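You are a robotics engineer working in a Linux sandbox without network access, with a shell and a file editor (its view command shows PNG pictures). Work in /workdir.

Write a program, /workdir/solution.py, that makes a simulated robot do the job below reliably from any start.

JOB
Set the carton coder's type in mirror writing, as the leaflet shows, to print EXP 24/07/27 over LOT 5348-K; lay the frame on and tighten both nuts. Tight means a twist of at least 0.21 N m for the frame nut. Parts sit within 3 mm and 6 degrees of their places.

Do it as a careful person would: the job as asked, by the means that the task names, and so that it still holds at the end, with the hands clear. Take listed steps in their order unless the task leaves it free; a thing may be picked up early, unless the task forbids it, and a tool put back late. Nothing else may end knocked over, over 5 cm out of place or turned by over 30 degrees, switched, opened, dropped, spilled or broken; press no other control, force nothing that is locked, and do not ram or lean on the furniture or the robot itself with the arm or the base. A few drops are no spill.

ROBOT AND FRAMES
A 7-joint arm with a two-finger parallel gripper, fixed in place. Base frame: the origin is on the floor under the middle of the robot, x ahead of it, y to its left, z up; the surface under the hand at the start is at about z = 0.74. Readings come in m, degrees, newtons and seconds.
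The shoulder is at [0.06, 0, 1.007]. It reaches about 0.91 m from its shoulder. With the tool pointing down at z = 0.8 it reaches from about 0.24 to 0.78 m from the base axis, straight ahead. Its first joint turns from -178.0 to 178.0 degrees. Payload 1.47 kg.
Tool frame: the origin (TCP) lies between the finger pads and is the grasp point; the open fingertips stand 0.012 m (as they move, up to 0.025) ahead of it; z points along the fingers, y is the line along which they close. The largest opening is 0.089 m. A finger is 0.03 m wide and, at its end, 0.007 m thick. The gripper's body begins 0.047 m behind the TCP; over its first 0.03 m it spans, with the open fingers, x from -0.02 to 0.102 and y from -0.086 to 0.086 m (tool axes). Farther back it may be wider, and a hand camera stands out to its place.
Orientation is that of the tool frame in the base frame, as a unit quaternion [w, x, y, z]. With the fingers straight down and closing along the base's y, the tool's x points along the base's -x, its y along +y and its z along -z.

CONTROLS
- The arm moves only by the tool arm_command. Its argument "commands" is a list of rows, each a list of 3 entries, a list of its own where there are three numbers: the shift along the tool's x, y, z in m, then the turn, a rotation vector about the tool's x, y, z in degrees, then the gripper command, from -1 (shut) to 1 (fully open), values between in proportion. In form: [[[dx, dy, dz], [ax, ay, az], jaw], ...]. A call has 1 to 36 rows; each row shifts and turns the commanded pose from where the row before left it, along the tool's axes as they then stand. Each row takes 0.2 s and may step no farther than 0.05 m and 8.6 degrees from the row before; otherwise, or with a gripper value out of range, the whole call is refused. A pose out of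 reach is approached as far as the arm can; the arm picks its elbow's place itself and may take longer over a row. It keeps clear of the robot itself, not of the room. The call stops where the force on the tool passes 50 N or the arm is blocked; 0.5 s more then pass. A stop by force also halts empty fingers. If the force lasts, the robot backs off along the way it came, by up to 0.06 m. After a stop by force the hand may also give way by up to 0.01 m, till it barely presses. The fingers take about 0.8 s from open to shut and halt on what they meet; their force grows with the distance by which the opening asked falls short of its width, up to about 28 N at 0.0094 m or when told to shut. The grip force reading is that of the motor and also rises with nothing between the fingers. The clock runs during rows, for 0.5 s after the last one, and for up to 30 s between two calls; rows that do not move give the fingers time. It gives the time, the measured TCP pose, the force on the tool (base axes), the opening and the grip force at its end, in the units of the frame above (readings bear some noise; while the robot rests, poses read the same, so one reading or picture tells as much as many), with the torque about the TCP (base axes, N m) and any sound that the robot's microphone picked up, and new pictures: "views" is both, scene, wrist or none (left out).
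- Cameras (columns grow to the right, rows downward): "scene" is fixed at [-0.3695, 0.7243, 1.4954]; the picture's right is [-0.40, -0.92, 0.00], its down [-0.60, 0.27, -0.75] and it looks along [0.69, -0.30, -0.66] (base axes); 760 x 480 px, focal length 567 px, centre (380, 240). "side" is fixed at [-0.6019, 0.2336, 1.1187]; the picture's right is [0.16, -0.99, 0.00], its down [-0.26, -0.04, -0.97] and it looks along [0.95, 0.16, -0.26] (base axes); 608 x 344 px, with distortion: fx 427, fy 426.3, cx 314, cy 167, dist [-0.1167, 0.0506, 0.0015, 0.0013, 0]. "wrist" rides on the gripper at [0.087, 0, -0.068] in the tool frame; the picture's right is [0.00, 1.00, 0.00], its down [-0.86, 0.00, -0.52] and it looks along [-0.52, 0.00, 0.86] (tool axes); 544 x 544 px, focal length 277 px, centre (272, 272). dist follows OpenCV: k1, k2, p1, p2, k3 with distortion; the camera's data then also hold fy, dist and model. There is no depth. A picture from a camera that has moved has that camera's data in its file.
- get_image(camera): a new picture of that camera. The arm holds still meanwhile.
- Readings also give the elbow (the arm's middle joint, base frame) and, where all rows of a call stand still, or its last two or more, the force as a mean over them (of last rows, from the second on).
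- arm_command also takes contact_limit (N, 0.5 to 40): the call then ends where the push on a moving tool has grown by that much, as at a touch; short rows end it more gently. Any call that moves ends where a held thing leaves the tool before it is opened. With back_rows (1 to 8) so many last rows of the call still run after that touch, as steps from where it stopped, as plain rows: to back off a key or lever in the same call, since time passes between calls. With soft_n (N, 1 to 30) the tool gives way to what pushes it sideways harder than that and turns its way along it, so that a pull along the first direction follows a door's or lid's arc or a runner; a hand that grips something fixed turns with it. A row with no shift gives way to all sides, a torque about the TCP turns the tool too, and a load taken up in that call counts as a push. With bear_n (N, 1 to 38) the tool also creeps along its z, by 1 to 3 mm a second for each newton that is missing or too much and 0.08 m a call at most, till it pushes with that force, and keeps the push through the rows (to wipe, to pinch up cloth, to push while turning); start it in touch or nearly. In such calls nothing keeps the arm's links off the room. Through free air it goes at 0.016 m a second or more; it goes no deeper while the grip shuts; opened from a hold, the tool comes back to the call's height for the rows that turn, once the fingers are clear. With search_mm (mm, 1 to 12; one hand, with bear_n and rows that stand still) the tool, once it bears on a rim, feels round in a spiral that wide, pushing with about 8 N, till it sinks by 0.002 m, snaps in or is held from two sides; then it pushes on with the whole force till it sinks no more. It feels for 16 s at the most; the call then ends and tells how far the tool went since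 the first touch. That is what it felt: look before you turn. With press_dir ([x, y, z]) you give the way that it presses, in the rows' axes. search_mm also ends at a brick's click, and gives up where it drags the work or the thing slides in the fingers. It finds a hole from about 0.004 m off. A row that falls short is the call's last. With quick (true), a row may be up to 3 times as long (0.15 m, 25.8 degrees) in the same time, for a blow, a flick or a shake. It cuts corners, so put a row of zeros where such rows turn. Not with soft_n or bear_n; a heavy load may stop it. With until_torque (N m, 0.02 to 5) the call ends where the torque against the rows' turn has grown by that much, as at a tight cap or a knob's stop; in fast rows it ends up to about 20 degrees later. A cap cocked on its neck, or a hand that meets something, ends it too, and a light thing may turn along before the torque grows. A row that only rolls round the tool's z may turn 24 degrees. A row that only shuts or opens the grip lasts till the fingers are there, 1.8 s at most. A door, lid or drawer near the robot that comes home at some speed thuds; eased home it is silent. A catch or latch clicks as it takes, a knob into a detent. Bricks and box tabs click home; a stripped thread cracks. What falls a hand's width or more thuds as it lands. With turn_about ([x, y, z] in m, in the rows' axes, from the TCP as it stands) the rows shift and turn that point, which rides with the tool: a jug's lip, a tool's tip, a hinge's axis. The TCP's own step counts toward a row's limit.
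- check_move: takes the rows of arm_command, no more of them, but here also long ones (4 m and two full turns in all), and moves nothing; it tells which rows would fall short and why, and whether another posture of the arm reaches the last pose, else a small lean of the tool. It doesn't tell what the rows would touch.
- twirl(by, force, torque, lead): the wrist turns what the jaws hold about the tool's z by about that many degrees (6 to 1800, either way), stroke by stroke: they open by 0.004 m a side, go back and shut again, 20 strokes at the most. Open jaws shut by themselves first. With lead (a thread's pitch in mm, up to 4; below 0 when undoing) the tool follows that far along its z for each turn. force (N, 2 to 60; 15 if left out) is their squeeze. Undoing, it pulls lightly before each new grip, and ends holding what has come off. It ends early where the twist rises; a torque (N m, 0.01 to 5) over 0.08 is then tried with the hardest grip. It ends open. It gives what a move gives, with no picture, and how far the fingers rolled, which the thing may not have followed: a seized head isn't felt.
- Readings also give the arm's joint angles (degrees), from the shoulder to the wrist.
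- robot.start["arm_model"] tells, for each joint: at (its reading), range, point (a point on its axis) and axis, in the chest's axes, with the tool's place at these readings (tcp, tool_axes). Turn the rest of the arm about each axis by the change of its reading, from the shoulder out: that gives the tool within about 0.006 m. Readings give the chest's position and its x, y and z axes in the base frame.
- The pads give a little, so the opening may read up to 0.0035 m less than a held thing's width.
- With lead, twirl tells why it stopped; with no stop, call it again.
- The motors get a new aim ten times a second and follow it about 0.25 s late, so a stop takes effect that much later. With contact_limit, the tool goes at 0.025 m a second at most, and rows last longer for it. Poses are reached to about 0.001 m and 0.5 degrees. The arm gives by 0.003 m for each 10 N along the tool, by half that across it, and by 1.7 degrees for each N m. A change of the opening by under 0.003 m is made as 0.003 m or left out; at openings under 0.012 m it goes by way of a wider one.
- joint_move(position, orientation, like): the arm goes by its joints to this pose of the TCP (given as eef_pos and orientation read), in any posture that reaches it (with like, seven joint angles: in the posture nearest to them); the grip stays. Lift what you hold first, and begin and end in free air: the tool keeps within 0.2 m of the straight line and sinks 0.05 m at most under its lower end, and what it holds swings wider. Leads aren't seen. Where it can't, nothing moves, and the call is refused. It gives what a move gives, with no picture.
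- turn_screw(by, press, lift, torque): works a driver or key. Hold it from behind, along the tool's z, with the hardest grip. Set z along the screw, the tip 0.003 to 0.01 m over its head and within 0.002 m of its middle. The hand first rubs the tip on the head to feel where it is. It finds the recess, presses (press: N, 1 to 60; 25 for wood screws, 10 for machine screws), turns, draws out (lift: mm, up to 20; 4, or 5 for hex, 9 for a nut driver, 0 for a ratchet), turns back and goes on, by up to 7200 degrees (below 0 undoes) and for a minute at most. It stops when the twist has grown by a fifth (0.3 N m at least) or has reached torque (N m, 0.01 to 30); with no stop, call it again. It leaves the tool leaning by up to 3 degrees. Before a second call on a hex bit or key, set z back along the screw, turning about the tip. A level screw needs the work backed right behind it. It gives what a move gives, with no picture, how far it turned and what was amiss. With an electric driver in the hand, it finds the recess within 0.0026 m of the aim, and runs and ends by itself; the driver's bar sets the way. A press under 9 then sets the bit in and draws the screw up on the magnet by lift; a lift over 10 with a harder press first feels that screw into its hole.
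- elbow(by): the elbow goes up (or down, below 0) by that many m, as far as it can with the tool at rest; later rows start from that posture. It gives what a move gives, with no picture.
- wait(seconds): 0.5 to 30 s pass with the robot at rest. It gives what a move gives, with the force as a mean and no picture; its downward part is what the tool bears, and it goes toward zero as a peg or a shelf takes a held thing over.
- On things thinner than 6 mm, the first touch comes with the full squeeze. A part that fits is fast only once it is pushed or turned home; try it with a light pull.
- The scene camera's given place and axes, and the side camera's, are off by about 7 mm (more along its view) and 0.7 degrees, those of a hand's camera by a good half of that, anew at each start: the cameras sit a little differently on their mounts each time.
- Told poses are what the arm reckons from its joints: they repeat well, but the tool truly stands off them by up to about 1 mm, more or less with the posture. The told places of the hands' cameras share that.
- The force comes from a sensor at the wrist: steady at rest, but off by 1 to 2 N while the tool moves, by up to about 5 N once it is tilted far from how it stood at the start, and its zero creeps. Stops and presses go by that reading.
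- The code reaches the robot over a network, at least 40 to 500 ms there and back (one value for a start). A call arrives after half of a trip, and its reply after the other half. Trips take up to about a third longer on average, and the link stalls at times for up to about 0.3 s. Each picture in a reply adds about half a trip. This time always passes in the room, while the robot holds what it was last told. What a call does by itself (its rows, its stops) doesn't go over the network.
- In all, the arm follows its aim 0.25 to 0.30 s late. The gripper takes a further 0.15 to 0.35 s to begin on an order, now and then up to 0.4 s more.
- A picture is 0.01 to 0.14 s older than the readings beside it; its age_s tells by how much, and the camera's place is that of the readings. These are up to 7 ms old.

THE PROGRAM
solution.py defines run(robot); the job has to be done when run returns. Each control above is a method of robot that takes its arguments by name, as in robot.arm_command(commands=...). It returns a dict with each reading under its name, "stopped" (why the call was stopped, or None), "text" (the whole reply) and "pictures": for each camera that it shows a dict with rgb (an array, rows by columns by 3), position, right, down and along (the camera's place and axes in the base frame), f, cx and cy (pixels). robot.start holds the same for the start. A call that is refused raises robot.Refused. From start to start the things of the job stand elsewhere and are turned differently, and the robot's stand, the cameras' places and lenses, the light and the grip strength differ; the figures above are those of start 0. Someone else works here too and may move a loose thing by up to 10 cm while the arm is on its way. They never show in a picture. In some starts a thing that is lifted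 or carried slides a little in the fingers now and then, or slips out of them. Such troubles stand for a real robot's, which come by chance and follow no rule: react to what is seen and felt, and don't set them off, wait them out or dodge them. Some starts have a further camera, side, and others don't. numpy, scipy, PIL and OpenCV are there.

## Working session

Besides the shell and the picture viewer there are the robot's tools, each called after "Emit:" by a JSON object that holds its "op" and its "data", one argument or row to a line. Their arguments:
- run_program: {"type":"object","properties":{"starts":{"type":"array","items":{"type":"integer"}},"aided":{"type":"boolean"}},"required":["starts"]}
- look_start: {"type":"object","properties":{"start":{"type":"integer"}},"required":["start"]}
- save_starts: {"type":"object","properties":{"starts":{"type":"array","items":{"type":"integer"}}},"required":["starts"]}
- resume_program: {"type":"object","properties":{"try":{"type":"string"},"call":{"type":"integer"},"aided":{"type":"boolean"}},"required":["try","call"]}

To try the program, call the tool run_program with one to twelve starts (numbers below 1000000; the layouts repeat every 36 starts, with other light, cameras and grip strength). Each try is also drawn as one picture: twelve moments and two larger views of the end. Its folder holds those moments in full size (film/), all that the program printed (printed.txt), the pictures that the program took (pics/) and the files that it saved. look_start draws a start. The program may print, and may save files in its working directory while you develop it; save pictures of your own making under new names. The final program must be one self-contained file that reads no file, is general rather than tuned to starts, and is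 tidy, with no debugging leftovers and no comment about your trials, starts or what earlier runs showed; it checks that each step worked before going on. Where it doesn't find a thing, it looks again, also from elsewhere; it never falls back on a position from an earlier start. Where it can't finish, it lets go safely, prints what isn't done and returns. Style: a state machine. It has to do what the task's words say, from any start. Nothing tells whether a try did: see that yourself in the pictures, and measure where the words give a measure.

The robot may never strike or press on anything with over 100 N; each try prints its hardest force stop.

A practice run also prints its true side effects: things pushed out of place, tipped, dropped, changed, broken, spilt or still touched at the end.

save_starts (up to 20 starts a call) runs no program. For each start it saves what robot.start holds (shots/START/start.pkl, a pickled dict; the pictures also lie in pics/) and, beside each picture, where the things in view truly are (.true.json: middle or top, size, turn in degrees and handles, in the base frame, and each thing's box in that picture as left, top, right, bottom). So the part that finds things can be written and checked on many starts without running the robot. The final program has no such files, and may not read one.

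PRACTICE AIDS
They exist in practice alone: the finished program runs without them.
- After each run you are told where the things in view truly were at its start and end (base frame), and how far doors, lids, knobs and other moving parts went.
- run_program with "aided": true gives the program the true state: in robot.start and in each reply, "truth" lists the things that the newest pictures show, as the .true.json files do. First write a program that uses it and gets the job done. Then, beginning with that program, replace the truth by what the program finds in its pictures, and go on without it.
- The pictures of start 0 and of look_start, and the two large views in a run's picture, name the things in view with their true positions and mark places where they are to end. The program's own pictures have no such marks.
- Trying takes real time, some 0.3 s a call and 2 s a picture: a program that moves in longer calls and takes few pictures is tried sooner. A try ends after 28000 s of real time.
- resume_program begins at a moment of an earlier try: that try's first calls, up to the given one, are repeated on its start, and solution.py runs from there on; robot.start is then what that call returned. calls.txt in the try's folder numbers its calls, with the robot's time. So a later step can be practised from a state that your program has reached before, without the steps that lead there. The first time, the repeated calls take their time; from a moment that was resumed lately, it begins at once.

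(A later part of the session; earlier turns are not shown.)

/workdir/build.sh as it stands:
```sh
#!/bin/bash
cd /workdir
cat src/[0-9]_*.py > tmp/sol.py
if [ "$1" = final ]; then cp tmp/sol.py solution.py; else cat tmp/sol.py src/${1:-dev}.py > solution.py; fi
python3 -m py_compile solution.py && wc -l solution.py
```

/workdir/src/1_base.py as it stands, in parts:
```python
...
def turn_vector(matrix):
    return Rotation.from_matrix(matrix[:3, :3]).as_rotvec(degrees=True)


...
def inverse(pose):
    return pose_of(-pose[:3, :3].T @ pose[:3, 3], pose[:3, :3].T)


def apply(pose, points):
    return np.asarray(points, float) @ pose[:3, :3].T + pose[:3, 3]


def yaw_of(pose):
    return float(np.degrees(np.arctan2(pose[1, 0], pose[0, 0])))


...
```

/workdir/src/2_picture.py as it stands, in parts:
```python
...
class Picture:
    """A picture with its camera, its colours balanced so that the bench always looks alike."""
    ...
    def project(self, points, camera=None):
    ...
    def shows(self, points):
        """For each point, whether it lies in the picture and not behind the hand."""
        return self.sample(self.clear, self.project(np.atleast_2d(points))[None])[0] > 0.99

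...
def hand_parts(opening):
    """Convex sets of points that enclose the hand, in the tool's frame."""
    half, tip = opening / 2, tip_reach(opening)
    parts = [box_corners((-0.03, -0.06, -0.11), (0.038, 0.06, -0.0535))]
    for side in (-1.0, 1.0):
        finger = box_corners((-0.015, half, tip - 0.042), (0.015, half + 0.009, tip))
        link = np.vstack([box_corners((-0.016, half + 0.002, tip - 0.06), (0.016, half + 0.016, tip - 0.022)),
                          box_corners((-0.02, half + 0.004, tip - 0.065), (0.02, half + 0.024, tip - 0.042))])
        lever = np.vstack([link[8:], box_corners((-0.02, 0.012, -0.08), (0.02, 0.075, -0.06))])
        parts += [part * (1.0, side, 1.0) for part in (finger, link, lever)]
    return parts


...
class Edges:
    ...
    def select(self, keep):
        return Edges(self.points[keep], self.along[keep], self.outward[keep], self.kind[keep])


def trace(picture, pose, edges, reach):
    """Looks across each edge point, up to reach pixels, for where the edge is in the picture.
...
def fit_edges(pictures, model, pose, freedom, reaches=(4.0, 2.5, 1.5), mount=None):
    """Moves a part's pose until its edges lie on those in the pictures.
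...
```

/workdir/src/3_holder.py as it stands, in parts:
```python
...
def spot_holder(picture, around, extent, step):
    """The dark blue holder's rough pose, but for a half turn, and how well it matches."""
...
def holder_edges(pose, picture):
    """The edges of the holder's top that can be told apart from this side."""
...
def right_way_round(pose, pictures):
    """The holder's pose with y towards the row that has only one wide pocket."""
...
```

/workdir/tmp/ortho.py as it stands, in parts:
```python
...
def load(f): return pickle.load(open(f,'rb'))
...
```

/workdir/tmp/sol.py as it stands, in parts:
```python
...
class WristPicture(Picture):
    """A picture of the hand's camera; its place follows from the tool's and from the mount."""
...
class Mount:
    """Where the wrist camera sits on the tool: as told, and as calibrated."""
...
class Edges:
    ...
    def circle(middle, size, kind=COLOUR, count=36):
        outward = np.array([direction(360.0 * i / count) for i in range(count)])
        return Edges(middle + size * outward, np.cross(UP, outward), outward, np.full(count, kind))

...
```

Emit:
{"op": "run_program", "data": {
  "starts": [0,3,14,18,28,32,35,7],
  "aided": true
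}}

```text
start 0: the program ran to its end; ended at 71 s after 27 calls; force stops 0; side effects: none; picture: runs/009_start0/film.png
truly, at the start (base frame, m): expiry word type block middle [0.356, 0.256, 0.757], turned 60.0 degrees; figure two type block middle [0.626, 0.277, 0.761], turned -38.0 degrees; figure four type block middle [0.626, 0.36, 0.761], turned -38.0 degrees; slash type block middle [0.168, 0.649, 0.761], turned -59.0 degrees; figure nought type block middle [0.545, 0.172, 0.761], turned -38.0 degrees; figure seven type block middle [0.254, 0.76, 0.761], turned -59.0 degrees; slash type block middle [0.112, 0.614, 0.761], turned -59.0 degrees; figure two type block middle [0.224, 0.683, 0.761], turned -59.0 degrees; figure seven type block middle [0.666, 0.329, 0.761], turned -38.0 degrees; lot word type block middle [0.318, 0.381, 0.757], turned 167.0 degrees; figure five type block middle [0.505, 0.203, 0.761], turned -38.0 degrees; figure three type block middle [0.546, 0.255, 0.761], turned -38.0 degrees; figure four type block middle [0.281, 0.718, 0.761], turned -59.0 degrees; figure eight type block middle [0.198, 0.726, 0.761], turned -59.0 degrees; dash type block middle [0.085, 0.657, 0.761], turned -59.0 degrees; letter k type block middle [0.586, 0.307, 0.761], turned -38.0 degrees
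truly, at the end (base frame, m): expiry word type block middle [0.356, 0.256, 0.757], turned 60.0 degrees; figure two type block middle [0.626, 0.277, 0.761], turned -38.0 degrees; figure four type block middle [0.626, 0.36, 0.761], turned -38.0 degrees; slash type block middle [0.168, 0.649, 0.761], turned -59.0 degrees; figure nought type block middle [0.545, 0.172, 0.761], turned -38.0 degrees; figure seven type block middle [0.254, 0.76, 0.761], turned -59.0 degrees; slash type block middle [0.112, 0.614, 0.761], turned -59.0 degrees; figure two type block middle [0.224, 0.683, 0.761], turned -59.0 degrees; figure seven type block middle [0.666, 0.329, 0.761], turned -38.0 degrees; lot word type block middle [0.318, 0.381, 0.757], turned 167.0 degrees; figure five type block middle [0.505, 0.203, 0.761], turned -38.0 degrees; figure three type block middle [0.546, 0.255, 0.761], turned -38.0 degrees; figure four type block middle [0.281, 0.718, 0.761], turned -59.0 degrees; figure eight type block middle [0.198, 0.726, 0.761], turned -59.0 degrees; dash type block middle [0.085, 0.657, 0.761], turned -59.0 degrees; letter k type block middle [0.586, 0.307, 0.761], turned -38.0 degrees

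start 3: the program ran to its end; ended at 74 s after 27 calls; force stops 0; side effects: none; picture: runs/009_start3/film.png
truly, at the start (base frame, m): expiry word type block middle [0.323, -0.064, 0.757], turned 120.0 degrees; figure two type block middle [0.215, -0.422, 0.761], turned -138.0 degrees; figure four type block middle [0.296, -0.437, 0.761], turned -138.0 degrees; slash type block middle [0.592, -0.003, 0.761], turned -139.0 degrees; figure nought type block middle [0.127, -0.324, 0.761], turned -138.0 degrees; figure seven type block middle [0.716, -0.071, 0.761], turned -139.0 degrees; slash type block middle [0.549, 0.047, 0.761], turned -139.0 degrees; figure two type block middle [0.635, -0.053, 0.761], turned -139.0 degrees; figure seven type block middle [0.259, -0.471, 0.761], turned -138.0 degrees; lot word type block middle [0.413, 0.003, 0.757], turned 121.0 degrees; figure five type block middle [0.164, -0.29, 0.761], turned -138.0 degrees; figure three type block middle [0.208, -0.339, 0.761], turned -138.0 degrees; figure four type block middle [0.678, -0.103, 0.761], turned -139.0 degrees; figure eight type block middle [0.673, -0.02, 0.761], turned -139.0 degrees; dash type block middle [0.587, 0.08, 0.761], turned -139.0 degrees; letter k type block middle [0.252, -0.388, 0.761], turned -138.0 degrees
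truly, at the end (base frame, m): expiry word type block middle [0.323, -0.064, 0.757], turned 120.0 degrees; figure two type block middle [0.215, -0.422, 0.761], turned -138.0 degrees; figure four type block middle [0.296, -0.437, 0.761], turned -138.0 degrees; slash type block middle [0.592, -0.003, 0.761], turned -139.0 degrees; figure nought type block middle [0.127, -0.324, 0.761], turned -138.0 degrees; figure seven type block middle [0.716, -0.071, 0.761], turned -139.0 degrees; slash type block middle [0.549, 0.047, 0.761], turned -139.0 degrees; figure two type block middle [0.635, -0.053, 0.761], turned -139.0 degrees; figure seven type block middle [0.259, -0.471, 0.761], turned -138.0 degrees; lot word type block middle [0.413, 0.003, 0.757], turned 121.0 degrees; figure five type block middle [0.164, -0.29, 0.761], turned -138.0 degrees; figure three type block middle [0.208, -0.339, 0.761], turned -138.0 degrees; figure four type block middle [0.678, -0.103, 0.761], turned -139.0 degrees; figure eight type block middle [0.673, -0.02, 0.761], turned -139.0 degrees; dash type block middle [0.587, 0.08, 0.761], turned -139.0 degrees; letter k type block middle [0.252, -0.388, 0.761], turned -138.0 degrees

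start 14: the program ran to its end; ended at 76 s after 27 calls; force stops 0; side effects: none; picture: runs/009_start14/film.png
truly, at the start (base frame, m): expiry word type block middle [0.308, 0.228, 0.757], turned -165.0 degrees; figure two type block middle [0.54, -0.162, 0.761], turned -97.0 degrees; figure four type block middle [0.611, -0.12, 0.761], turned -97.0 degrees; slash type block middle [0.418, 0.395, 0.761], turned -90.0 degrees; figure nought type block middle [0.409, -0.147, 0.761], turned -97.0 degrees; figure seven type block middle [0.55, 0.445, 0.761], turned -90.0 degrees; slash type block middle [0.352, 0.395, 0.761], turned -90.0 degrees; figure two type block middle [0.484, 0.395, 0.761], turned -90.0 degrees; figure seven type block middle [0.606, -0.17, 0.761], turned -97.0 degrees; lot word type block middle [0.483, 0.532, 0.757], turned 177.0 degrees; figure five type block middle [0.415, -0.097, 0.761], turned -97.0 degrees; figure three type block middle [0.48, -0.105, 0.761], turned -97.0 degrees; figure four type block middle [0.55, 0.395, 0.761], turned -90.0 degrees; figure eight type block middle [0.484, 0.445, 0.761], turned -90.0 degrees; dash type block middle [0.352, 0.445, 0.761], turned -90.0 degrees; letter k type block middle [0.546, -0.112, 0.761], turned -97.0 degrees
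truly, at the end (base frame, m): expiry word type block middle [0.308, 0.228, 0.757], turned -165.0 degrees; figure two type block middle [0.54, -0.162, 0.761], turned -97.0 degrees; figure four type block middle [0.611, -0.12, 0.761], turned -97.0 degrees; slash type block middle [0.418, 0.395, 0.761], turned -90.0 degrees; figure nought type block middle [0.409, -0.147, 0.761], turned -97.0 degrees; figure seven type block middle [0.55, 0.445, 0.761], turned -90.0 degrees; slash type block middle [0.352, 0.395, 0.761], turned -90.0 degrees; figure two type block middle [0.484, 0.395, 0.761], turned -90.0 degrees; figure seven type block middle [0.606, -0.17, 0.761], turned -97.0 degrees; lot word type block middle [0.483, 0.532, 0.757], turned 177.0 degrees; figure five type block middle [0.415, -0.097, 0.761], turned -97.0 degrees; figure three type block middle [0.48, -0.105, 0.761], turned -97.0 degrees; figure four type block middle [0.55, 0.395, 0.761], turned -90.0 degrees; figure eight type block middle [0.484, 0.445, 0.761], turned -90.0 degrees; dash type block middle [0.352, 0.445, 0.761], turned -90.0 degrees; letter k type block middle [0.546, -0.112, 0.761], turned -97.0 degrees

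start 18: the program ran to its end; ended at 71 s after 27 calls; force stops 0; side effects: none; picture: runs/009_start18/film.png
truly, at the start (base frame, m): expiry word type block middle [0.301, 0.289, 0.757], turned -157.0 degrees; figure two type block middle [0.513, -0.205, 0.761], turned -71.0 degrees; figure four type block middle [0.559, -0.136, 0.761], turned -71.0 degrees; slash type block middle [0.473, 0.377, 0.761], turned -106.0 degrees; figure nought type block middle [0.389, -0.249, 0.761], turned -71.0 degrees; figure seven type block middle [0.614, 0.389, 0.761], turned -106.0 degrees; slash type block middle [0.41, 0.395, 0.761], turned -106.0 degrees; figure two type block middle [0.537, 0.359, 0.761], turned -106.0 degrees; figure seven type block middle [0.576, -0.183, 0.761], turned -71.0 degrees; lot word type block middle [0.308, 0.112, 0.757], turned 125.0 degrees; figure five type block middle [0.372, -0.202, 0.761], turned -71.0 degrees; figure three type block middle [0.435, -0.18, 0.761], turned -71.0 degrees; figure four type block middle [0.6, 0.341, 0.761], turned -106.0 degrees; figure eight type block middle [0.55, 0.407, 0.761], turned -106.0 degrees; dash type block middle [0.423, 0.443, 0.761], turned -106.0 degrees; letter k type block middle [0.497, -0.158, 0.761], turned -71.0 degrees
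truly, at the end (base frame, m): expiry word type block middle [0.301, 0.289, 0.757], turned -157.0 degrees; figure two type block middle [0.513, -0.205, 0.761], turned -71.0 degrees; figure four type block middle [0.559, -0.136, 0.761], turned -71.0 degrees; slash type block middle [0.473, 0.377, 0.761], turned -106.0 degrees; figure nought type block middle [0.389, -0.249, 0.761], turned -71.0 degrees; figure seven type block middle [0.614, 0.389, 0.761], turned -106.0 degrees; slash type block middle [0.41, 0.395, 0.761], turned -106.0 degrees; figure two type block middle [0.537, 0.359, 0.761], turned -106.0 degrees; figure seven type block middle [0.576, -0.183, 0.761], turned -71.0 degrees; lot word type block middle [0.308, 0.112, 0.757], turned 125.0 degrees; figure five type block middle [0.372, -0.202, 0.761], turned -71.0 degrees; figure three type block middle [0.435, -0.18, 0.761], turned -71.0 degrees; figure four type block middle [0.6, 0.341, 0.761], turned -106.0 degrees; figure eight type block middle [0.55, 0.407, 0.761], turned -106.0 degrees; dash type block middle [0.423, 0.443, 0.761], turned -106.0 degrees; letter k type block middle [0.497, -0.158, 0.761], turned -71.0 degrees

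start 28: the program ran to its end; ended at 90 s after 29 calls; force stops 0; side effects: none; picture: runs/009_start28/film.png
truly, at the start (base frame, m): expiry word type block middle [0.268, -0.063, 0.757], turned 27.0 degrees; figure two type block middle [0.515, -0.244, 0.761], turned -92.0 degrees; figure four type block middle [0.582, -0.197, 0.761], turned -92.0 degrees; slash type block middle [0.458, 0.311, 0.761], turned -80.0 degrees; figure nought type block middle [0.383, -0.24, 0.761], turned -92.0 degrees; figure seven type block middle [0.579, 0.383, 0.761], turned -80.0 degrees; slash type block middle [0.393, 0.299, 0.761], turned -80.0 degrees; figure two type block middle [0.523, 0.322, 0.761], turned -80.0 degrees; figure seven type block middle [0.581, -0.247, 0.761], turned -92.0 degrees; lot word type block middle [0.288, 0.316, 0.757], turned 152.0 degrees; figure five type block middle [0.385, -0.19, 0.761], turned -92.0 degrees; figure three type block middle [0.451, -0.192, 0.761], turned -92.0 degrees; figure four type block middle [0.588, 0.334, 0.761], turned -80.0 degrees; figure eight type block middle [0.514, 0.372, 0.761], turned -80.0 degrees; dash type block middle [0.384, 0.348, 0.761], turned -80.0 degrees; letter k type block middle [0.516, -0.194, 0.761], turned -92.0 degrees
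truly, at the end (base frame, m): expiry word type block middle [0.268, -0.063, 0.757], turned 27.0 degrees; figure two type block middle [0.515, -0.244, 0.761], turned -92.0 degrees; figure four type block middle [0.582, -0.197, 0.761], turned -92.0 degrees; slash type block middle [0.458, 0.311, 0.761], turned -80.0 degrees; figure nought type block middle [0.383, -0.24, 0.761], turned -92.0 degrees; figure seven type block middle [0.579, 0.383, 0.761], turned -80.0 degrees; slash type block middle [0.393, 0.299, 0.761], turned -80.0 degrees; figure two type block middle [0.523, 0.322, 0.761], turned -80.0 degrees; figure seven type block middle [0.581, -0.247, 0.761], turned -92.0 degrees; lot word type block middle [0.288, 0.316, 0.757], turned 152.0 degrees; figure five type block middle [0.385, -0.19, 0.761], turned -92.0 degrees; figure three type block middle [0.451, -0.192, 0.761], turned -92.0 degrees; figure four type block middle [0.588, 0.334, 0.761], turned -80.0 degrees; figure eight type block middle [0.514, 0.372, 0.761], turned -80.0 degrees; dash type block middle [0.384, 0.348, 0.761], turned -80.0 degrees; letter k type block middle [0.516, -0.194, 0.761], turned -92.0 degrees

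start 32: the program ran to its end; ended at 71 s after 27 calls; force stops 0; side effects: none; picture: runs/009_start32/film.png
truly, at the start (base frame, m): expiry word type block middle [0.461, 0.225, 0.757], turned -127.0 degrees; figure two type block middle [0.719, 0.211, 0.761], turned -46.0 degrees; figure four type block middle [0.732, 0.293, 0.761], turned -46.0 degrees; slash type block middle [0.246, 0.546, 0.761], turned -44.0 degrees; figure nought type block middle [0.624, 0.119, 0.761], turned -46.0 degrees; figure seven type block middle [0.303, 0.675, 0.761], turned -44.0 degrees; slash type block middle [0.2, 0.499, 0.761], turned -44.0 degrees; figure two type block middle [0.292, 0.593, 0.761], turned -44.0 degrees; figure seven type block middle [0.767, 0.257, 0.761], turned -46.0 degrees; lot word type block middle [0.291, 0.304, 0.757], turned 170.0 degrees; figure five type block middle [0.59, 0.155, 0.761], turned -46.0 degrees; figure three type block middle [0.637, 0.201, 0.761], turned -46.0 degrees; figure four type block middle [0.339, 0.64, 0.761], turned -44.0 degrees; figure eight type block middle [0.257, 0.628, 0.761], turned -44.0 degrees; dash type block middle [0.164, 0.534, 0.761], turned -44.0 degrees; letter k type block middle [0.684, 0.247, 0.761], turned -46.0 degrees
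truly, at the end (base frame, m): expiry word type block middle [0.461, 0.225, 0.757], turned -127.0 degrees; figure two type block middle [0.719, 0.211, 0.761], turned -46.0 degrees; figure four type block middle [0.732, 0.293, 0.761], turned -46.0 degrees; slash type block middle [0.246, 0.546, 0.761], turned -44.0 degrees; figure nought type block middle [0.624, 0.119, 0.761], turned -46.0 degrees; figure seven type block middle [0.303, 0.675, 0.761], turned -44.0 degrees; slash type block middle [0.2, 0.499, 0.761], turned -44.0 degrees; figure two type block middle [0.292, 0.593, 0.761], turned -44.0 degrees; figure seven type block middle [0.767, 0.257, 0.761], turned -46.0 degrees; lot word type block middle [0.291, 0.304, 0.757], turned 170.0 degrees; figure five type block middle [0.59, 0.155, 0.761], turned -46.0 degrees; figure three type block middle [0.637, 0.201, 0.761], turned -46.0 degrees; figure four type block middle [0.339, 0.64, 0.761], turned -44.0 degrees; figure eight type block middle [0.257, 0.628, 0.761], turned -44.0 degrees; dash type block middle [0.164, 0.534, 0.761], turned -44.0 degrees; letter k type block middle [0.684, 0.247, 0.761], turned -46.0 degrees

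start 35: the program ran to its end; ended at 72 s after 27 calls; force stops 0; side effects: none; picture: runs/009_start35/film.png
truly, at the start (base frame, m): expiry word type block middle [0.312, 0.329, 0.757], turned 174.0 degrees; figure two type block middle [0.61, 0.309, 0.761], turned -46.0 degrees; figure four type block middle [0.623, 0.391, 0.761], turned -46.0 degrees; slash type block middle [0.192, 0.672, 0.761], turned -37.0 degrees; figure nought type block middle [0.515, 0.217, 0.761], turned -46.0 degrees; figure seven type block middle [0.231, 0.808, 0.761], turned -37.0 degrees; slash type block middle [0.153, 0.619, 0.761], turned -37.0 degrees; figure two type block middle [0.232, 0.725, 0.761], turned -37.0 degrees; figure seven type block middle [0.657, 0.355, 0.761], turned -46.0 degrees; lot word type block middle [0.377, 0.253, 0.757], turned 24.0 degrees; figure five type block middle [0.48, 0.253, 0.761], turned -46.0 degrees; figure three type block middle [0.528, 0.299, 0.761], turned -46.0 degrees; figure four type block middle [0.271, 0.778, 0.761], turned -37.0 degrees; figure eight type block middle [0.192, 0.755, 0.761], turned -37.0 degrees; dash type block middle [0.113, 0.649, 0.761], turned -37.0 degrees; letter k type block middle [0.575, 0.345, 0.761], turned -46.0 degrees
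truly, at the end (base frame, m): expiry word type block middle [0.312, 0.329, 0.757], turned 174.0 degrees; figure two type block middle [0.61, 0.309, 0.761], turned -46.0 degrees; figure four type block middle [0.623, 0.391, 0.761], turned -46.0 degrees; slash type block middle [0.192, 0.672, 0.761], turned -37.0 degrees; figure nought type block middle [0.515, 0.217, 0.761], turned -46.0 degrees; figure seven type block middle [0.231, 0.808, 0.761], turned -37.0 degrees; slash type block middle [0.153, 0.619, 0.761], turned -37.0 degrees; figure two type block middle [0.232, 0.725, 0.761], turned -37.0 degrees; figure seven type block middle [0.657, 0.355, 0.761], turned -46.0 degrees; lot word type block middle [0.377, 0.253, 0.757], turned 24.0 degrees; figure five type block middle [0.48, 0.253, 0.761], turned -46.0 degrees; figure three type block middle [0.528, 0.299, 0.761], turned -46.0 degrees; figure four type block middle [0.271, 0.778, 0.761], turned -37.0 degrees; figure eight type block middle [0.192, 0.755, 0.761], turned -37.0 degrees; dash type block middle [0.113, 0.649, 0.761], turned -37.0 degrees; letter k type block middle [0.575, 0.345, 0.761], turned -46.0 degrees

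start 7: the program ran to its end; ended at 75 s after 27 calls; force stops 0; side effects: none; picture: runs/009_start7/film.png
truly, at the start (base frame, m): expiry word type block middle [0.222, 0.311, 0.757], turned 128.0 degrees; figure two type block middle [0.545, 0.237, 0.761], turned -44.0 degrees; figure four type block middle [0.554, 0.32, 0.761], turned -44.0 degrees; slash type block middle [0.131, 0.551, 0.761], turned -43.0 degrees; figure nought type block middle [0.454, 0.142, 0.761], turned -44.0 degrees; figure seven type block middle [0.184, 0.682, 0.761], turned -43.0 degrees; slash type block middle [0.086, 0.503, 0.761], turned -43.0 degrees; figure two type block middle [0.176, 0.599, 0.761], turned -43.0 degrees; figure seven type block middle [0.59, 0.285, 0.761], turned -44.0 degrees; lot word type block middle [-0.056, 0.592, 0.757], turned -63.0 degrees; figure five type block middle [0.418, 0.176, 0.761], turned -44.0 degrees; figure three type block middle [0.463, 0.224, 0.761], turned -44.0 degrees; figure four type block middle [0.221, 0.648, 0.761], turned -43.0 degrees; figure eight type block middle [0.139, 0.633, 0.761], turned -43.0 degrees; dash type block middle [0.049, 0.537, 0.761], turned -43.0 degrees; letter k type block middle [0.509, 0.272, 0.761], turned -44.0 degrees
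truly, at the end (base frame, m): expiry word type block middle [0.222, 0.311, 0.757], turned 128.0 degrees; figure two type block middle [0.545, 0.237, 0.761], turned -44.0 degrees; figure four type block middle [0.554, 0.32, 0.761], turned -44.0 degrees; slash type block middle [0.131, 0.551, 0.761], turned -43.0 degrees; figure nought type block middle [0.454, 0.142, 0.761], turned -44.0 degrees; figure seven type block middle [0.184, 0.682, 0.761], turned -43.0 degrees; slash type block middle [0.086, 0.503, 0.761], turned -43.0 degrees; figure two type block middle [0.176, 0.599, 0.761], turned -43.0 degrees; figure seven type block middle [0.59, 0.285, 0.761], turned -44.0 degrees; lot word type block middle [-0.056, 0.592, 0.757], turned -63.0 degrees; figure five type block middle [0.418, 0.176, 0.761], turned -44.0 degrees; figure three type block middle [0.463, 0.224, 0.761], turned -44.0 degrees; figure four type block middle [0.221, 0.648, 0.761], turned -43.0 degrees; figure eight type block middle [0.139, 0.633, 0.761], turned -43.0 degrees; dash type block middle [0.049, 0.537, 0.761], turned -43.0 degrees; letter k type block middle [0.509, 0.272, 0.761], turned -44.0 degrees
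SHORT hover 1, -0.03, 0.0]
width: 0.0399
grip_force: 0.1
joint angles: [68.3, 57.3, 22.4, 55.5, -20.0, 70.5, -48.8]
elbow: [0.143, 0.2611, 1.1241]
joints allow a turn about the tool's z of: [240.0, -130.0]
chest position: [-0.0001, -0.0003, 1.0069]
chest axes: [[1.0, 0.0, 0.0], [0.0, 1.0, 0.0], [0.0, 0.0, 1.0]]
```

```bash
cd /workdir && ls runs/009_start0 runs/009_start0/pics | head -50; cat tmp/mont.py; cat runs/009_start0/calls.txt | head -40; python3 - <<'E'
import pickle
L=pickle.load(open('runs/009_start0/log.pkl','rb'))
print([t for t,_ in L])
print(L[2][1].keys())
print(L[2][1]['text'])
print(L[2][1]['truth'][:2])
print(L[0][1]['truth'][:1])
E
```

```text
runs/009_start0:
calls.txt
film
film.png
log.pkl
pics
printed.txt
solution.py

runs/009_start0/pics:
000_scene.json
000_scene.png
000_side.json
000_side.png
000_wrist.json
000_wrist.png
002_wrist.json
002_wrist.png
004_wrist.json
004_wrist.png
005_wrist.json
005_wrist.png
007_wrist.json
007_wrist.png
008_wrist.json
008_wrist.png
010_wrist.json
010_wrist.png
011_wrist.json
011_wrist.png
013_wrist.json
013_wrist.png
014_wrist.json
014_wrist.png
015_wrist.json
015_wrist.png
017_wrist.json
017_wrist.png
018_wrist.json
018_wrist.png
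019_wrist.json
019_wrist.png
021_wrist.json
021_wrist.png
022_wrist.json
022_wrist.png
026_wrist.json
026_wrist.png
029_wrist.json
029_wrist.png
import sys,cv2,numpy as np
def mont(files,cols,out,scale=1):
    ims=[cv2.imread(f) for f in files]
    ims=[cv2.resize(i,None,fx=scale,fy=scale,interpolation=cv2.INTER_AREA if scale<1 else cv2.INTER_CUBIC) for i in ims]
    h=max(i.shape[0] for i in ims);w=max(i.shape[1] for i in ims)
    rows=(len(ims)+cols-1)//cols
    M=np.zeros((rows*h,cols*w,3),np.uint8)
    for k,i in enumerate(ims):
        M[k//cols*h:k//cols*h+i.shape[0],k%cols*w:k%cols*w+i.shape[1]]=i
    cv2.imwrite(out,M)
if __name__=='__main__':
    mont(sys.argv[4:],int(sys.argv[2]),sys.argv[1],float(sys.argv[3]))
1 4.4 s joint_move
2 5.5 s arm_command
3 8.0 s arm_command
4 12.2 s arm_command
5 15.9 s arm_command
6 19.7 s arm_command
7 22.4 s arm_command
8 24.8 s arm_command
9 26.7 s arm_command
10 28.7 s arm_command
11 31.2 s arm_command
12 33.7 s arm_command
13 35.9 s arm_command
14 38.0 s arm_command
15 40.4 s arm_command
16 42.5 s arm_command
17 43.6 s arm_command
18 46.8 s arm_command
19 48.3 s arm_command
20 53.3 s arm_command
21 55.8 s arm_command
22 59.9 s arm_command
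23 61.4 s arm_command
24 62.9 s arm_command
25 64.4 s arm_command
26 69.1 s arm_command
27 70.5 s arm_command
['start', 'over', 'cal', 'cal', 'cal', 'cal', 'survey', 'survey', 'survey', 'survey', 'survey', 'survey', 'survey', 'survey', 'survey', 'survey', 'hover', 'hover', 'hover', 'hover', 'hover']
dict_keys(['stopped', 'text', 'clock', 'eef_pos', 'orientation', 'force', 'mean force', 'wrist_torque', 'width', 'grip_force', 'joint angles', 'elbow', "joints allow a turn about the tool's z of", 'chest position', 'chest axes', 'truth', 'pictures'])
clock: 8.0
eef_pos: [0.3614, 0.447, 0.8454]
orientation: [-0.097, 0.864, 0.458, 0.182]
force: [-0.1, 0.1, 0.0]
mean force: [-0.13, 0.06, -0.43]
wrist_torque: [-0.01, -0.03, -0.02]
width: 0.0887
grip_force: 0.1
joint angles: [53.0, 12.5, 2.7, 133.6, -2.7, 10.0, 2.2]
elbow: [0.127, 0.093, 1.2821]
joints allow a turn about the tool's z of: [220.0, -220.0]
chest position: [-0.0, -0.0001, 1.0071]
chest axes: [[1.0, 0.0, 0.0], [0.0, 1.0, 0.0], [0.0, 0.0, 1.0]]
[{'name': 'expiry word type block', 'centre': [0.356, 0.256, 0.757], 'size': [0.034, 0.026, 0.033], 'yaw': 60.0, 'tilt': 0, 'foot_top_z': [0.74, 0.773]}, {'name': 'figure two type block', 'centre': [0.626, 0.277, 0.761], 'size': [0.015, 0.026, 0.033], 'yaw': -38.0, 'tilt': 0, 'foot_top_z': [0.744, 0.777]}]
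[{'name': 'expiry word type block', 'centre': [0.356, 0.256, 0.757], 'size': [0.034, 0.026, 0.033], 'yaw': 60.0, 'tilt': 0, 'foot_top_z': [0.74, 0.773]}]
```

```bash
cd /workdir && cat > tmp/dev.py <<'E'
import pickle,sys,time,glob
sys.path.insert(0,'/workdir/tmp')
from sol import *
def load(s,run='009'):
    return pickle.load(open(f'/workdir/runs/{run}_start{s}/log.pkl','rb'))
def u8(img,gain=170):
    img=np.clip(img*gain,0,255).astype(np.uint8)
    return img[...,::-1].copy() if img.ndim==3 else cv2.cvtColor(img,cv2.COLOR_GRAY2BGR)
def sheet(ims,cols,out,scale=1):
    ims=[cv2.resize(i,None,fx=scale,fy=scale,interpolation=cv2.INTER_AREA if scale<1 else cv2.INTER_CUBIC) if scale!=1 else i for i in ims]
    h=max(i.shape[0] for i in ims);w=max(i.shape[1] for i in ims)
    rows=(len(ims)+cols-1)//cols
    M=np.zeros((rows*h,cols*w,3),np.uint8)
    for k,i in enumerate(ims): M[k//cols*h:k//cols*h+i.shape[0],k%cols*w:k%cols*w+i.shape[1]]=i
    cv2.imwrite(out,M)
def dots(img,px,col,scale=1,r=1):
    for p in np.reshape(px,(-1,2)):
        q=(p+0.5)*scale-0.5
        if abs(q).max()<1e4: cv2.circle(img,(int(round(q[0]*16)),int(round(q[1]*16))),int(r*16),col,-1,cv2.LINE_AA,4)
def masked(p):
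    im=u8(p.rgb); cs,_=cv2.findContours((p.clear<0.5).astype(np.uint8),cv2.RETR_LIST,cv2.CHAIN_APPROX_SIMPLE); cv2.drawContours(im,cs,-1,(0,0,255),1); return im
E
python3 - <<'E'
import sys; sys.path.insert(0,'/workdir/tmp')
from dev import *
L=load(0); m=Mount(L[0][1])
sheet([masked(WristPicture(r,m)) for t,r in L[1:]],5,'/workdir/tmp/m1.png',0.7)
E
```

```text
(no output)
```

View /workdir/tmp/m1.png

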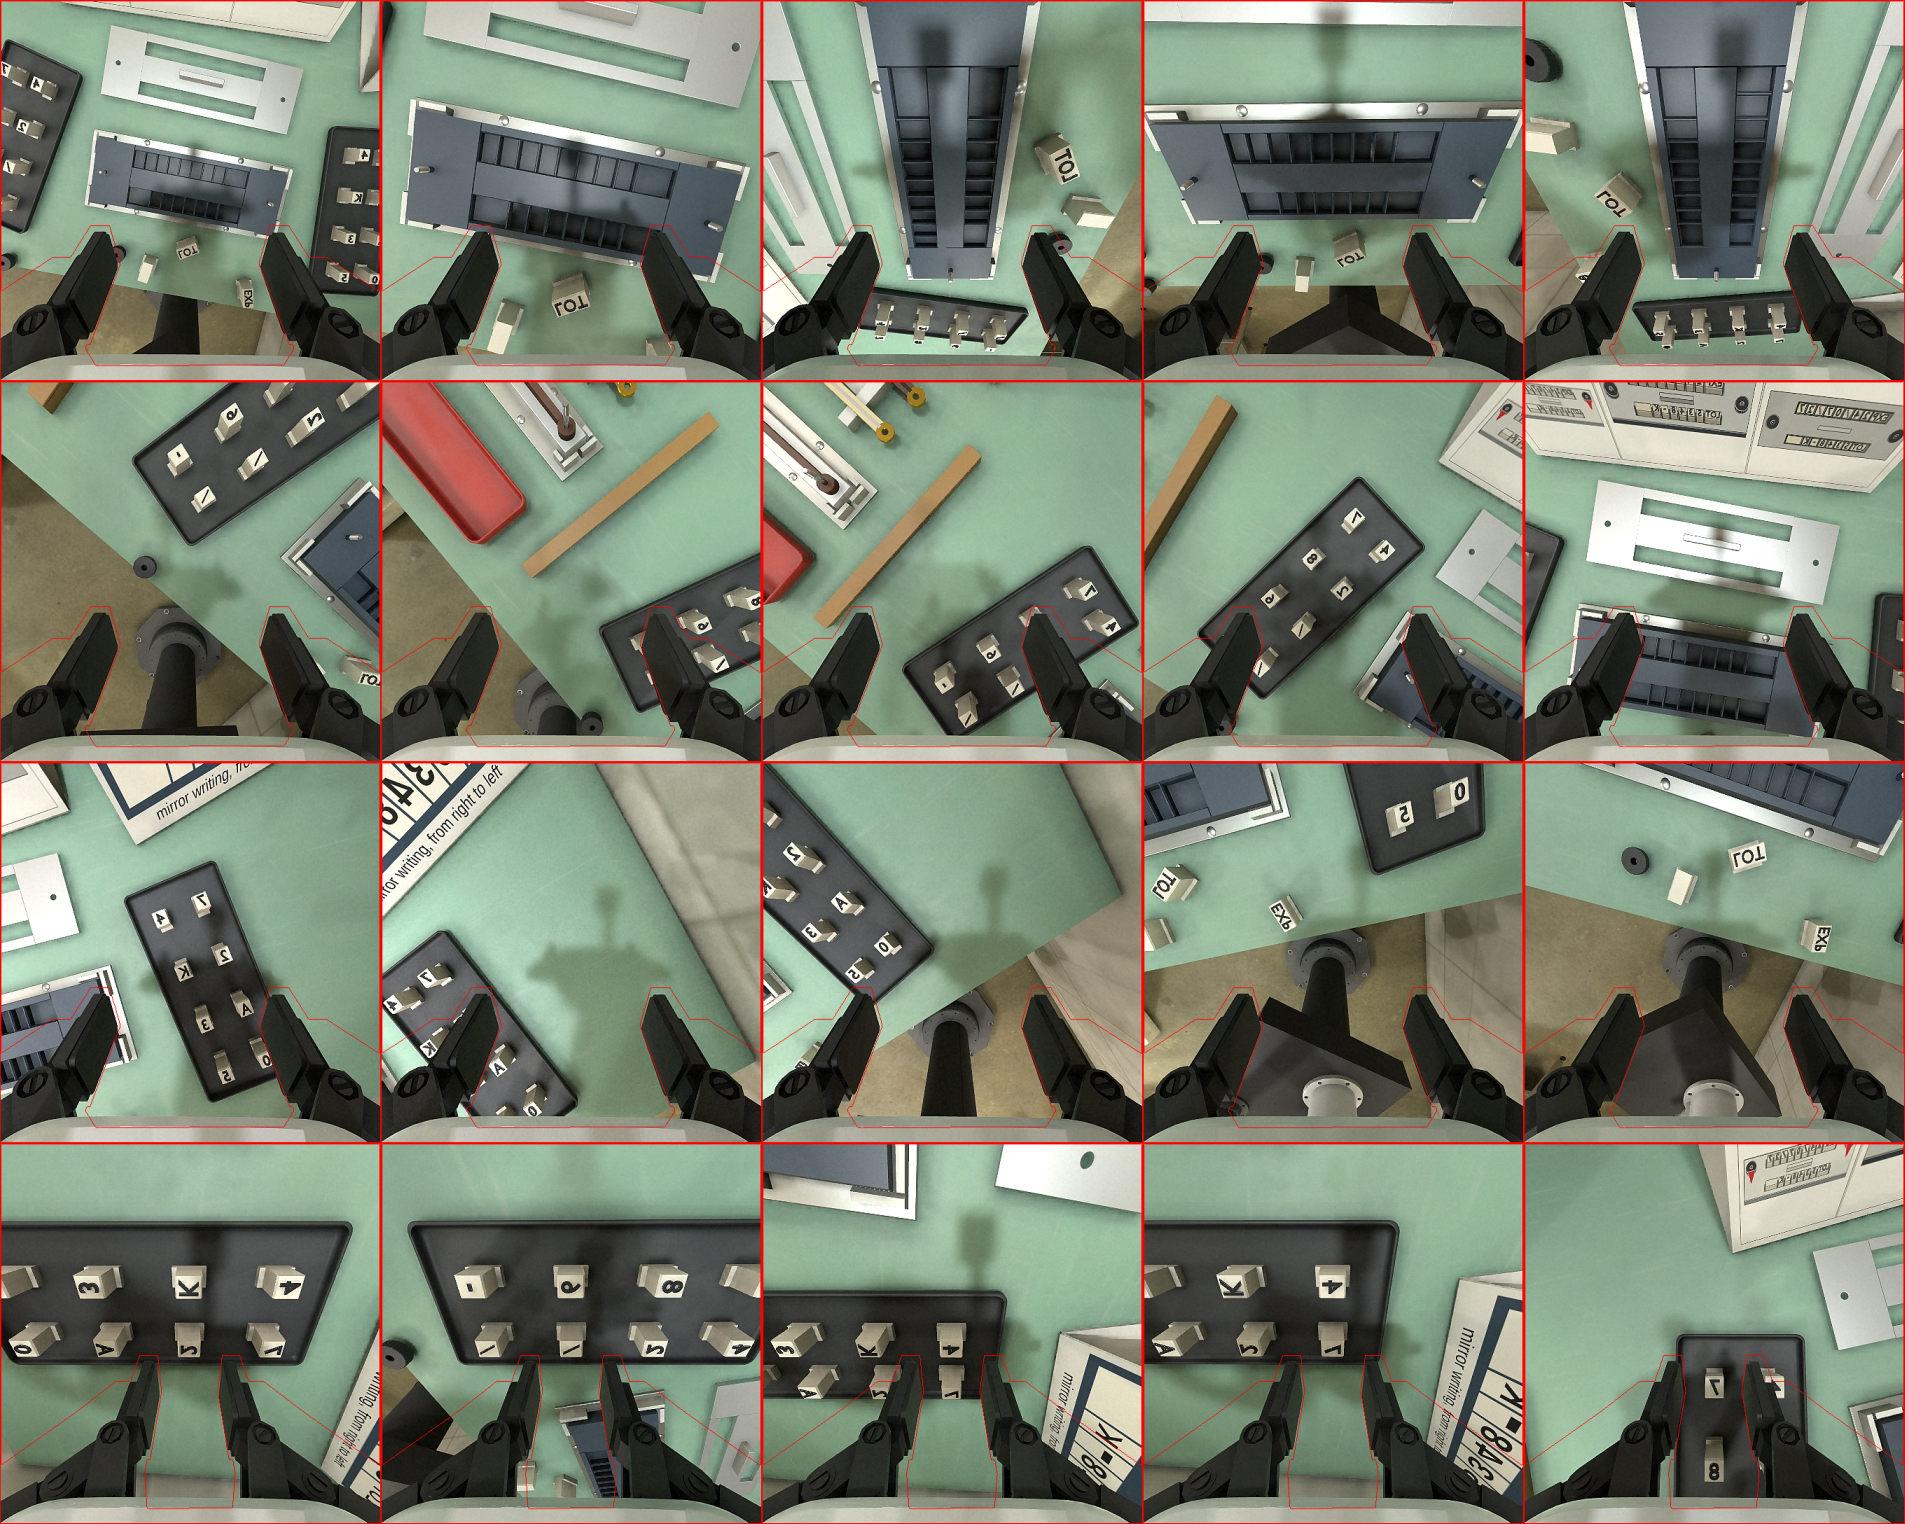

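```bash
cd /workdir && sed -i 's/parts = \[box_corners((-0.03, -0.06, -0.11), (0.038, 0.06, -0.0535))\]/parts = [box_corners((-0.03, -0.06, -0.11), (0.038, 0.06, -0.0495))]/' src/2_picture.py && ./build.sh collect && cat > tmp/cal.py <<'E'
from dev import *
def calibrate(L,verbose=True):
    m=Mount(L[0][1])
    over=WristPicture(L[1][1],m)
    pics=[WristPicture(r,m) for t,r in L if t=='cal']
    c=[spot_holder(Picture(s) if n!='wrist' else WristPicture(L[0][1],m),(0.2,0.1),0.9,0.006) for n,s in L[0][1]['pictures'].items()]
    H,sc=max(c,key=lambda x:x[1])
    H,sc=spot_holder(over,H[:3,3],0.25,0.002)
    t=time.time()
    f0=fit_edges([over],holder_outline,H,(10,10,0,0,0,3),reaches=(6,3,2))
    H=right_way_round(f0.pose,pics)
    f1=fit_edges([over]+pics,holder_outline,H,(10,10,0.3,0,0,3),reaches=(12,8,5,3),mount=m)
    f2=fit_edges([over]+pics,holder_edges,f1.pose,(10,10,2,0,0,3),reaches=(3,2,1.5),mount=m)
    d=inverse(m.told)@m.pose
    if verbose: print('sc %.2f share %.2f %.2f %.2f n %d'%(sc,f0.share,f1.share,f2.share,f2.count),'H',np.round(f2.pose[:3,3]*1e3,1),'%.2f'%yaw_of(f2.pose),'mount',np.round(d[:3,3]*1e3,1),np.round(turn_vector(d),2),'t %.1f'%(time.time()-t),'f',pics[0].focal[0])
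    return m,f2.pose,[over]+pics
if __name__=='__main__':
    ims=[]
    for s in [0,3,14,18,28,32,35,7]:
        L=load(s); m,H,pics=calibrate(L)
        if s==0:
            for p in pics[1:]:
                im=cv2.resize(masked(p),None,fx=1.7,fy=1.7,interpolation=cv2.INTER_CUBIC)
                e=holder_edges(H,p); e=e.select(p.shows(apply(H,e.points)))
                pts,px,n,w=trace(p,H,e,1.5)
                miss=((p.project(apply(H,pts))-px)*n).sum(1)
                dots(im,p.project(apply(H,e.points)),(255,0,0),1.7)
                dots(im,px[abs(miss)<0.8],(0,255,0),1.7); dots(im,px[abs(miss)>=0.8],(0,0,255),1.7)
                ims.append(im)
    sheet(ims,2,'/workdir/tmp/m1.png')
E
cd tmp && python3 cal.py
```

```text
639 solution.py
sc 0.57 share 0.80 0.88 0.92 n 2213 H [375.5 467.5 759.7] -44.95 mount [ 1.  -2.1 -1.7] [ 0.11 -0.23 -0.29] t 0.2 f 277.4
sc 0.43 share 0.52 0.73 0.73 n 1744 H [ 431.7 -193.9  752.8] -134.25 mount [-1.7 -3.2 -0.8] [ 0.48  0.07 -0.92] t 0.3 f 277.4
sc 0.44 share 0.80 0.88 0.88 n 2136 H [446.3 165.  759. ] -90.19 mount [ 2.8 -4.  -1.3] [ 0.15 -0.54  0.16] t 0.2 f 277.4
sc 0.46 share 0.55 0.59 0.72 n 1758 H [449.3 118.9 751.3] -92.15 mount [ 5.6 -4.3 12.1] [-0.28 -1.22  2.12] t 0.3 f 277.4
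sc 0.51 share 0.74 0.88 0.92 n 2251 H [445.8  65.4 759.1] -89.73 mount [ 1.8 -1.3 -1.8] [-0.22  0.39 -0.17] t 0.2 f 277.4
sc 0.52 share 0.44 0.86 0.92 n 2139 H [446.  397.1 760.1] -44.90 mount [-3.3 -3.6  6. ] [-0.04  0.29 -0.05] t 0.2 f 277.4
sc 0.52 share 0.72 0.56 0.67 n 1607 H [375.6 473.  755.8] -43.14 mount [-3.1 -1.5  1.6] [-0.53  0.91 -1.6 ] t 0.3 f 277.4
sc 0.56 share 0.61 0.83 0.89 n 2168 H [304.6 396.7 761.7] -44.67 mount [-3.4  4.7  2.7] [ 0.5   0.06 -0.23] t 0.2 f 277.4
```

View /workdir/tmp/m1.png

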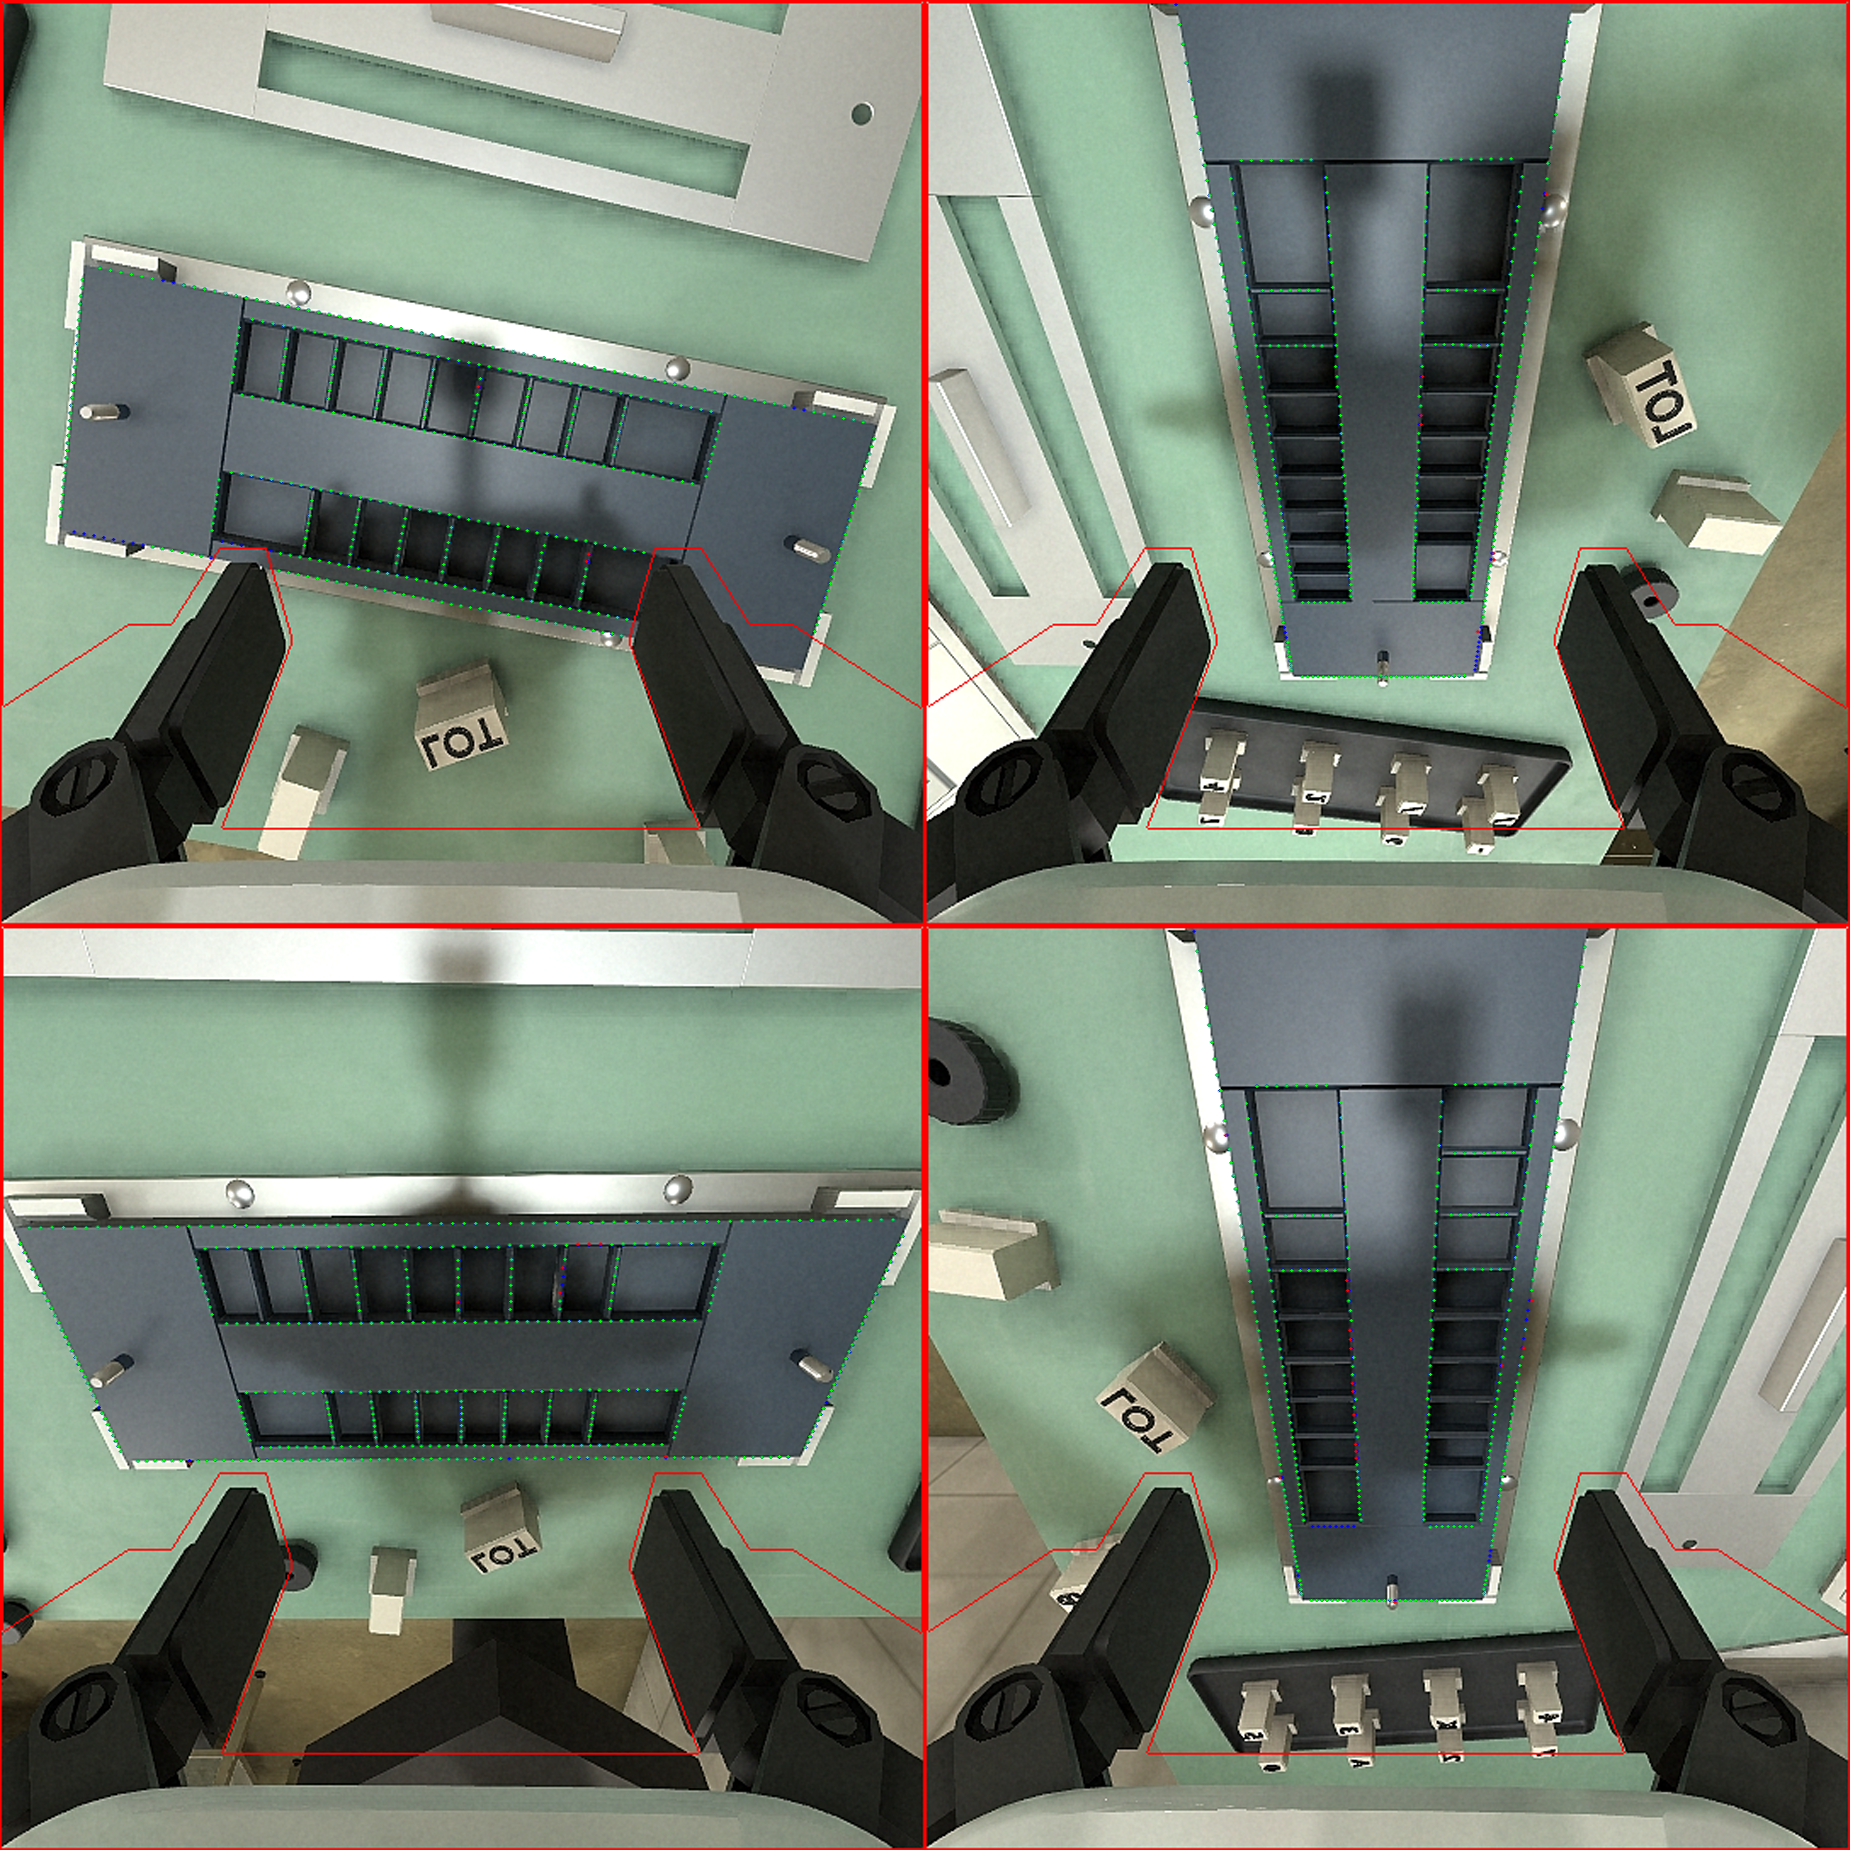

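```bash
cd /workdir/tmp && cat > t1.py <<'E'
from dev import *
from cal import calibrate
ims=[]
for s in [3,18,35]:
    L=load(s); m,H,pics=calibrate(L)
    for p in pics:
        im=masked(p)
        e=holder_edges(H,p); e=e.select(p.shows(apply(H,e.points)))
        pts,px,n,w=trace(p,H,e,1.5)
        miss=((p.project(apply(H,pts))-px)*n).sum(1)
        dots(im,p.project(apply(H,e.points)),(255,0,0))
        dots(im,px[abs(miss)<0.8],(0,255,0)); dots(im,px[abs(miss)>=0.8],(0,0,255))
        ims.append(im)
    ims[-4]=u8(np.clip(pics[2].blue-pics[2].red+0.3,0,2),300)
sheet(ims,5,'m1.png',0.72)
E
python3 t1.py
```

```text
sc 0.43 share 0.52 0.73 0.73 n 1744 H [ 431.7 -193.9  752.8] -134.25 mount [-1.7 -3.2 -0.8] [ 0.48  0.07 -0.92] t 0.3 f 277.4
sc 0.46 share 0.55 0.59 0.72 n 1758 H [449.3 118.9 751.3] -92.15 mount [ 5.6 -4.3 12.1] [-0.28 -1.22  2.12] t 0.3 f 277.4
sc 0.52 share 0.72 0.56 0.67 n 1607 H [375.6 473.  755.8] -43.14 mount [-3.1 -1.5  1.6] [-0.53  0.91 -1.6 ] t 0.3 f 277.4
```

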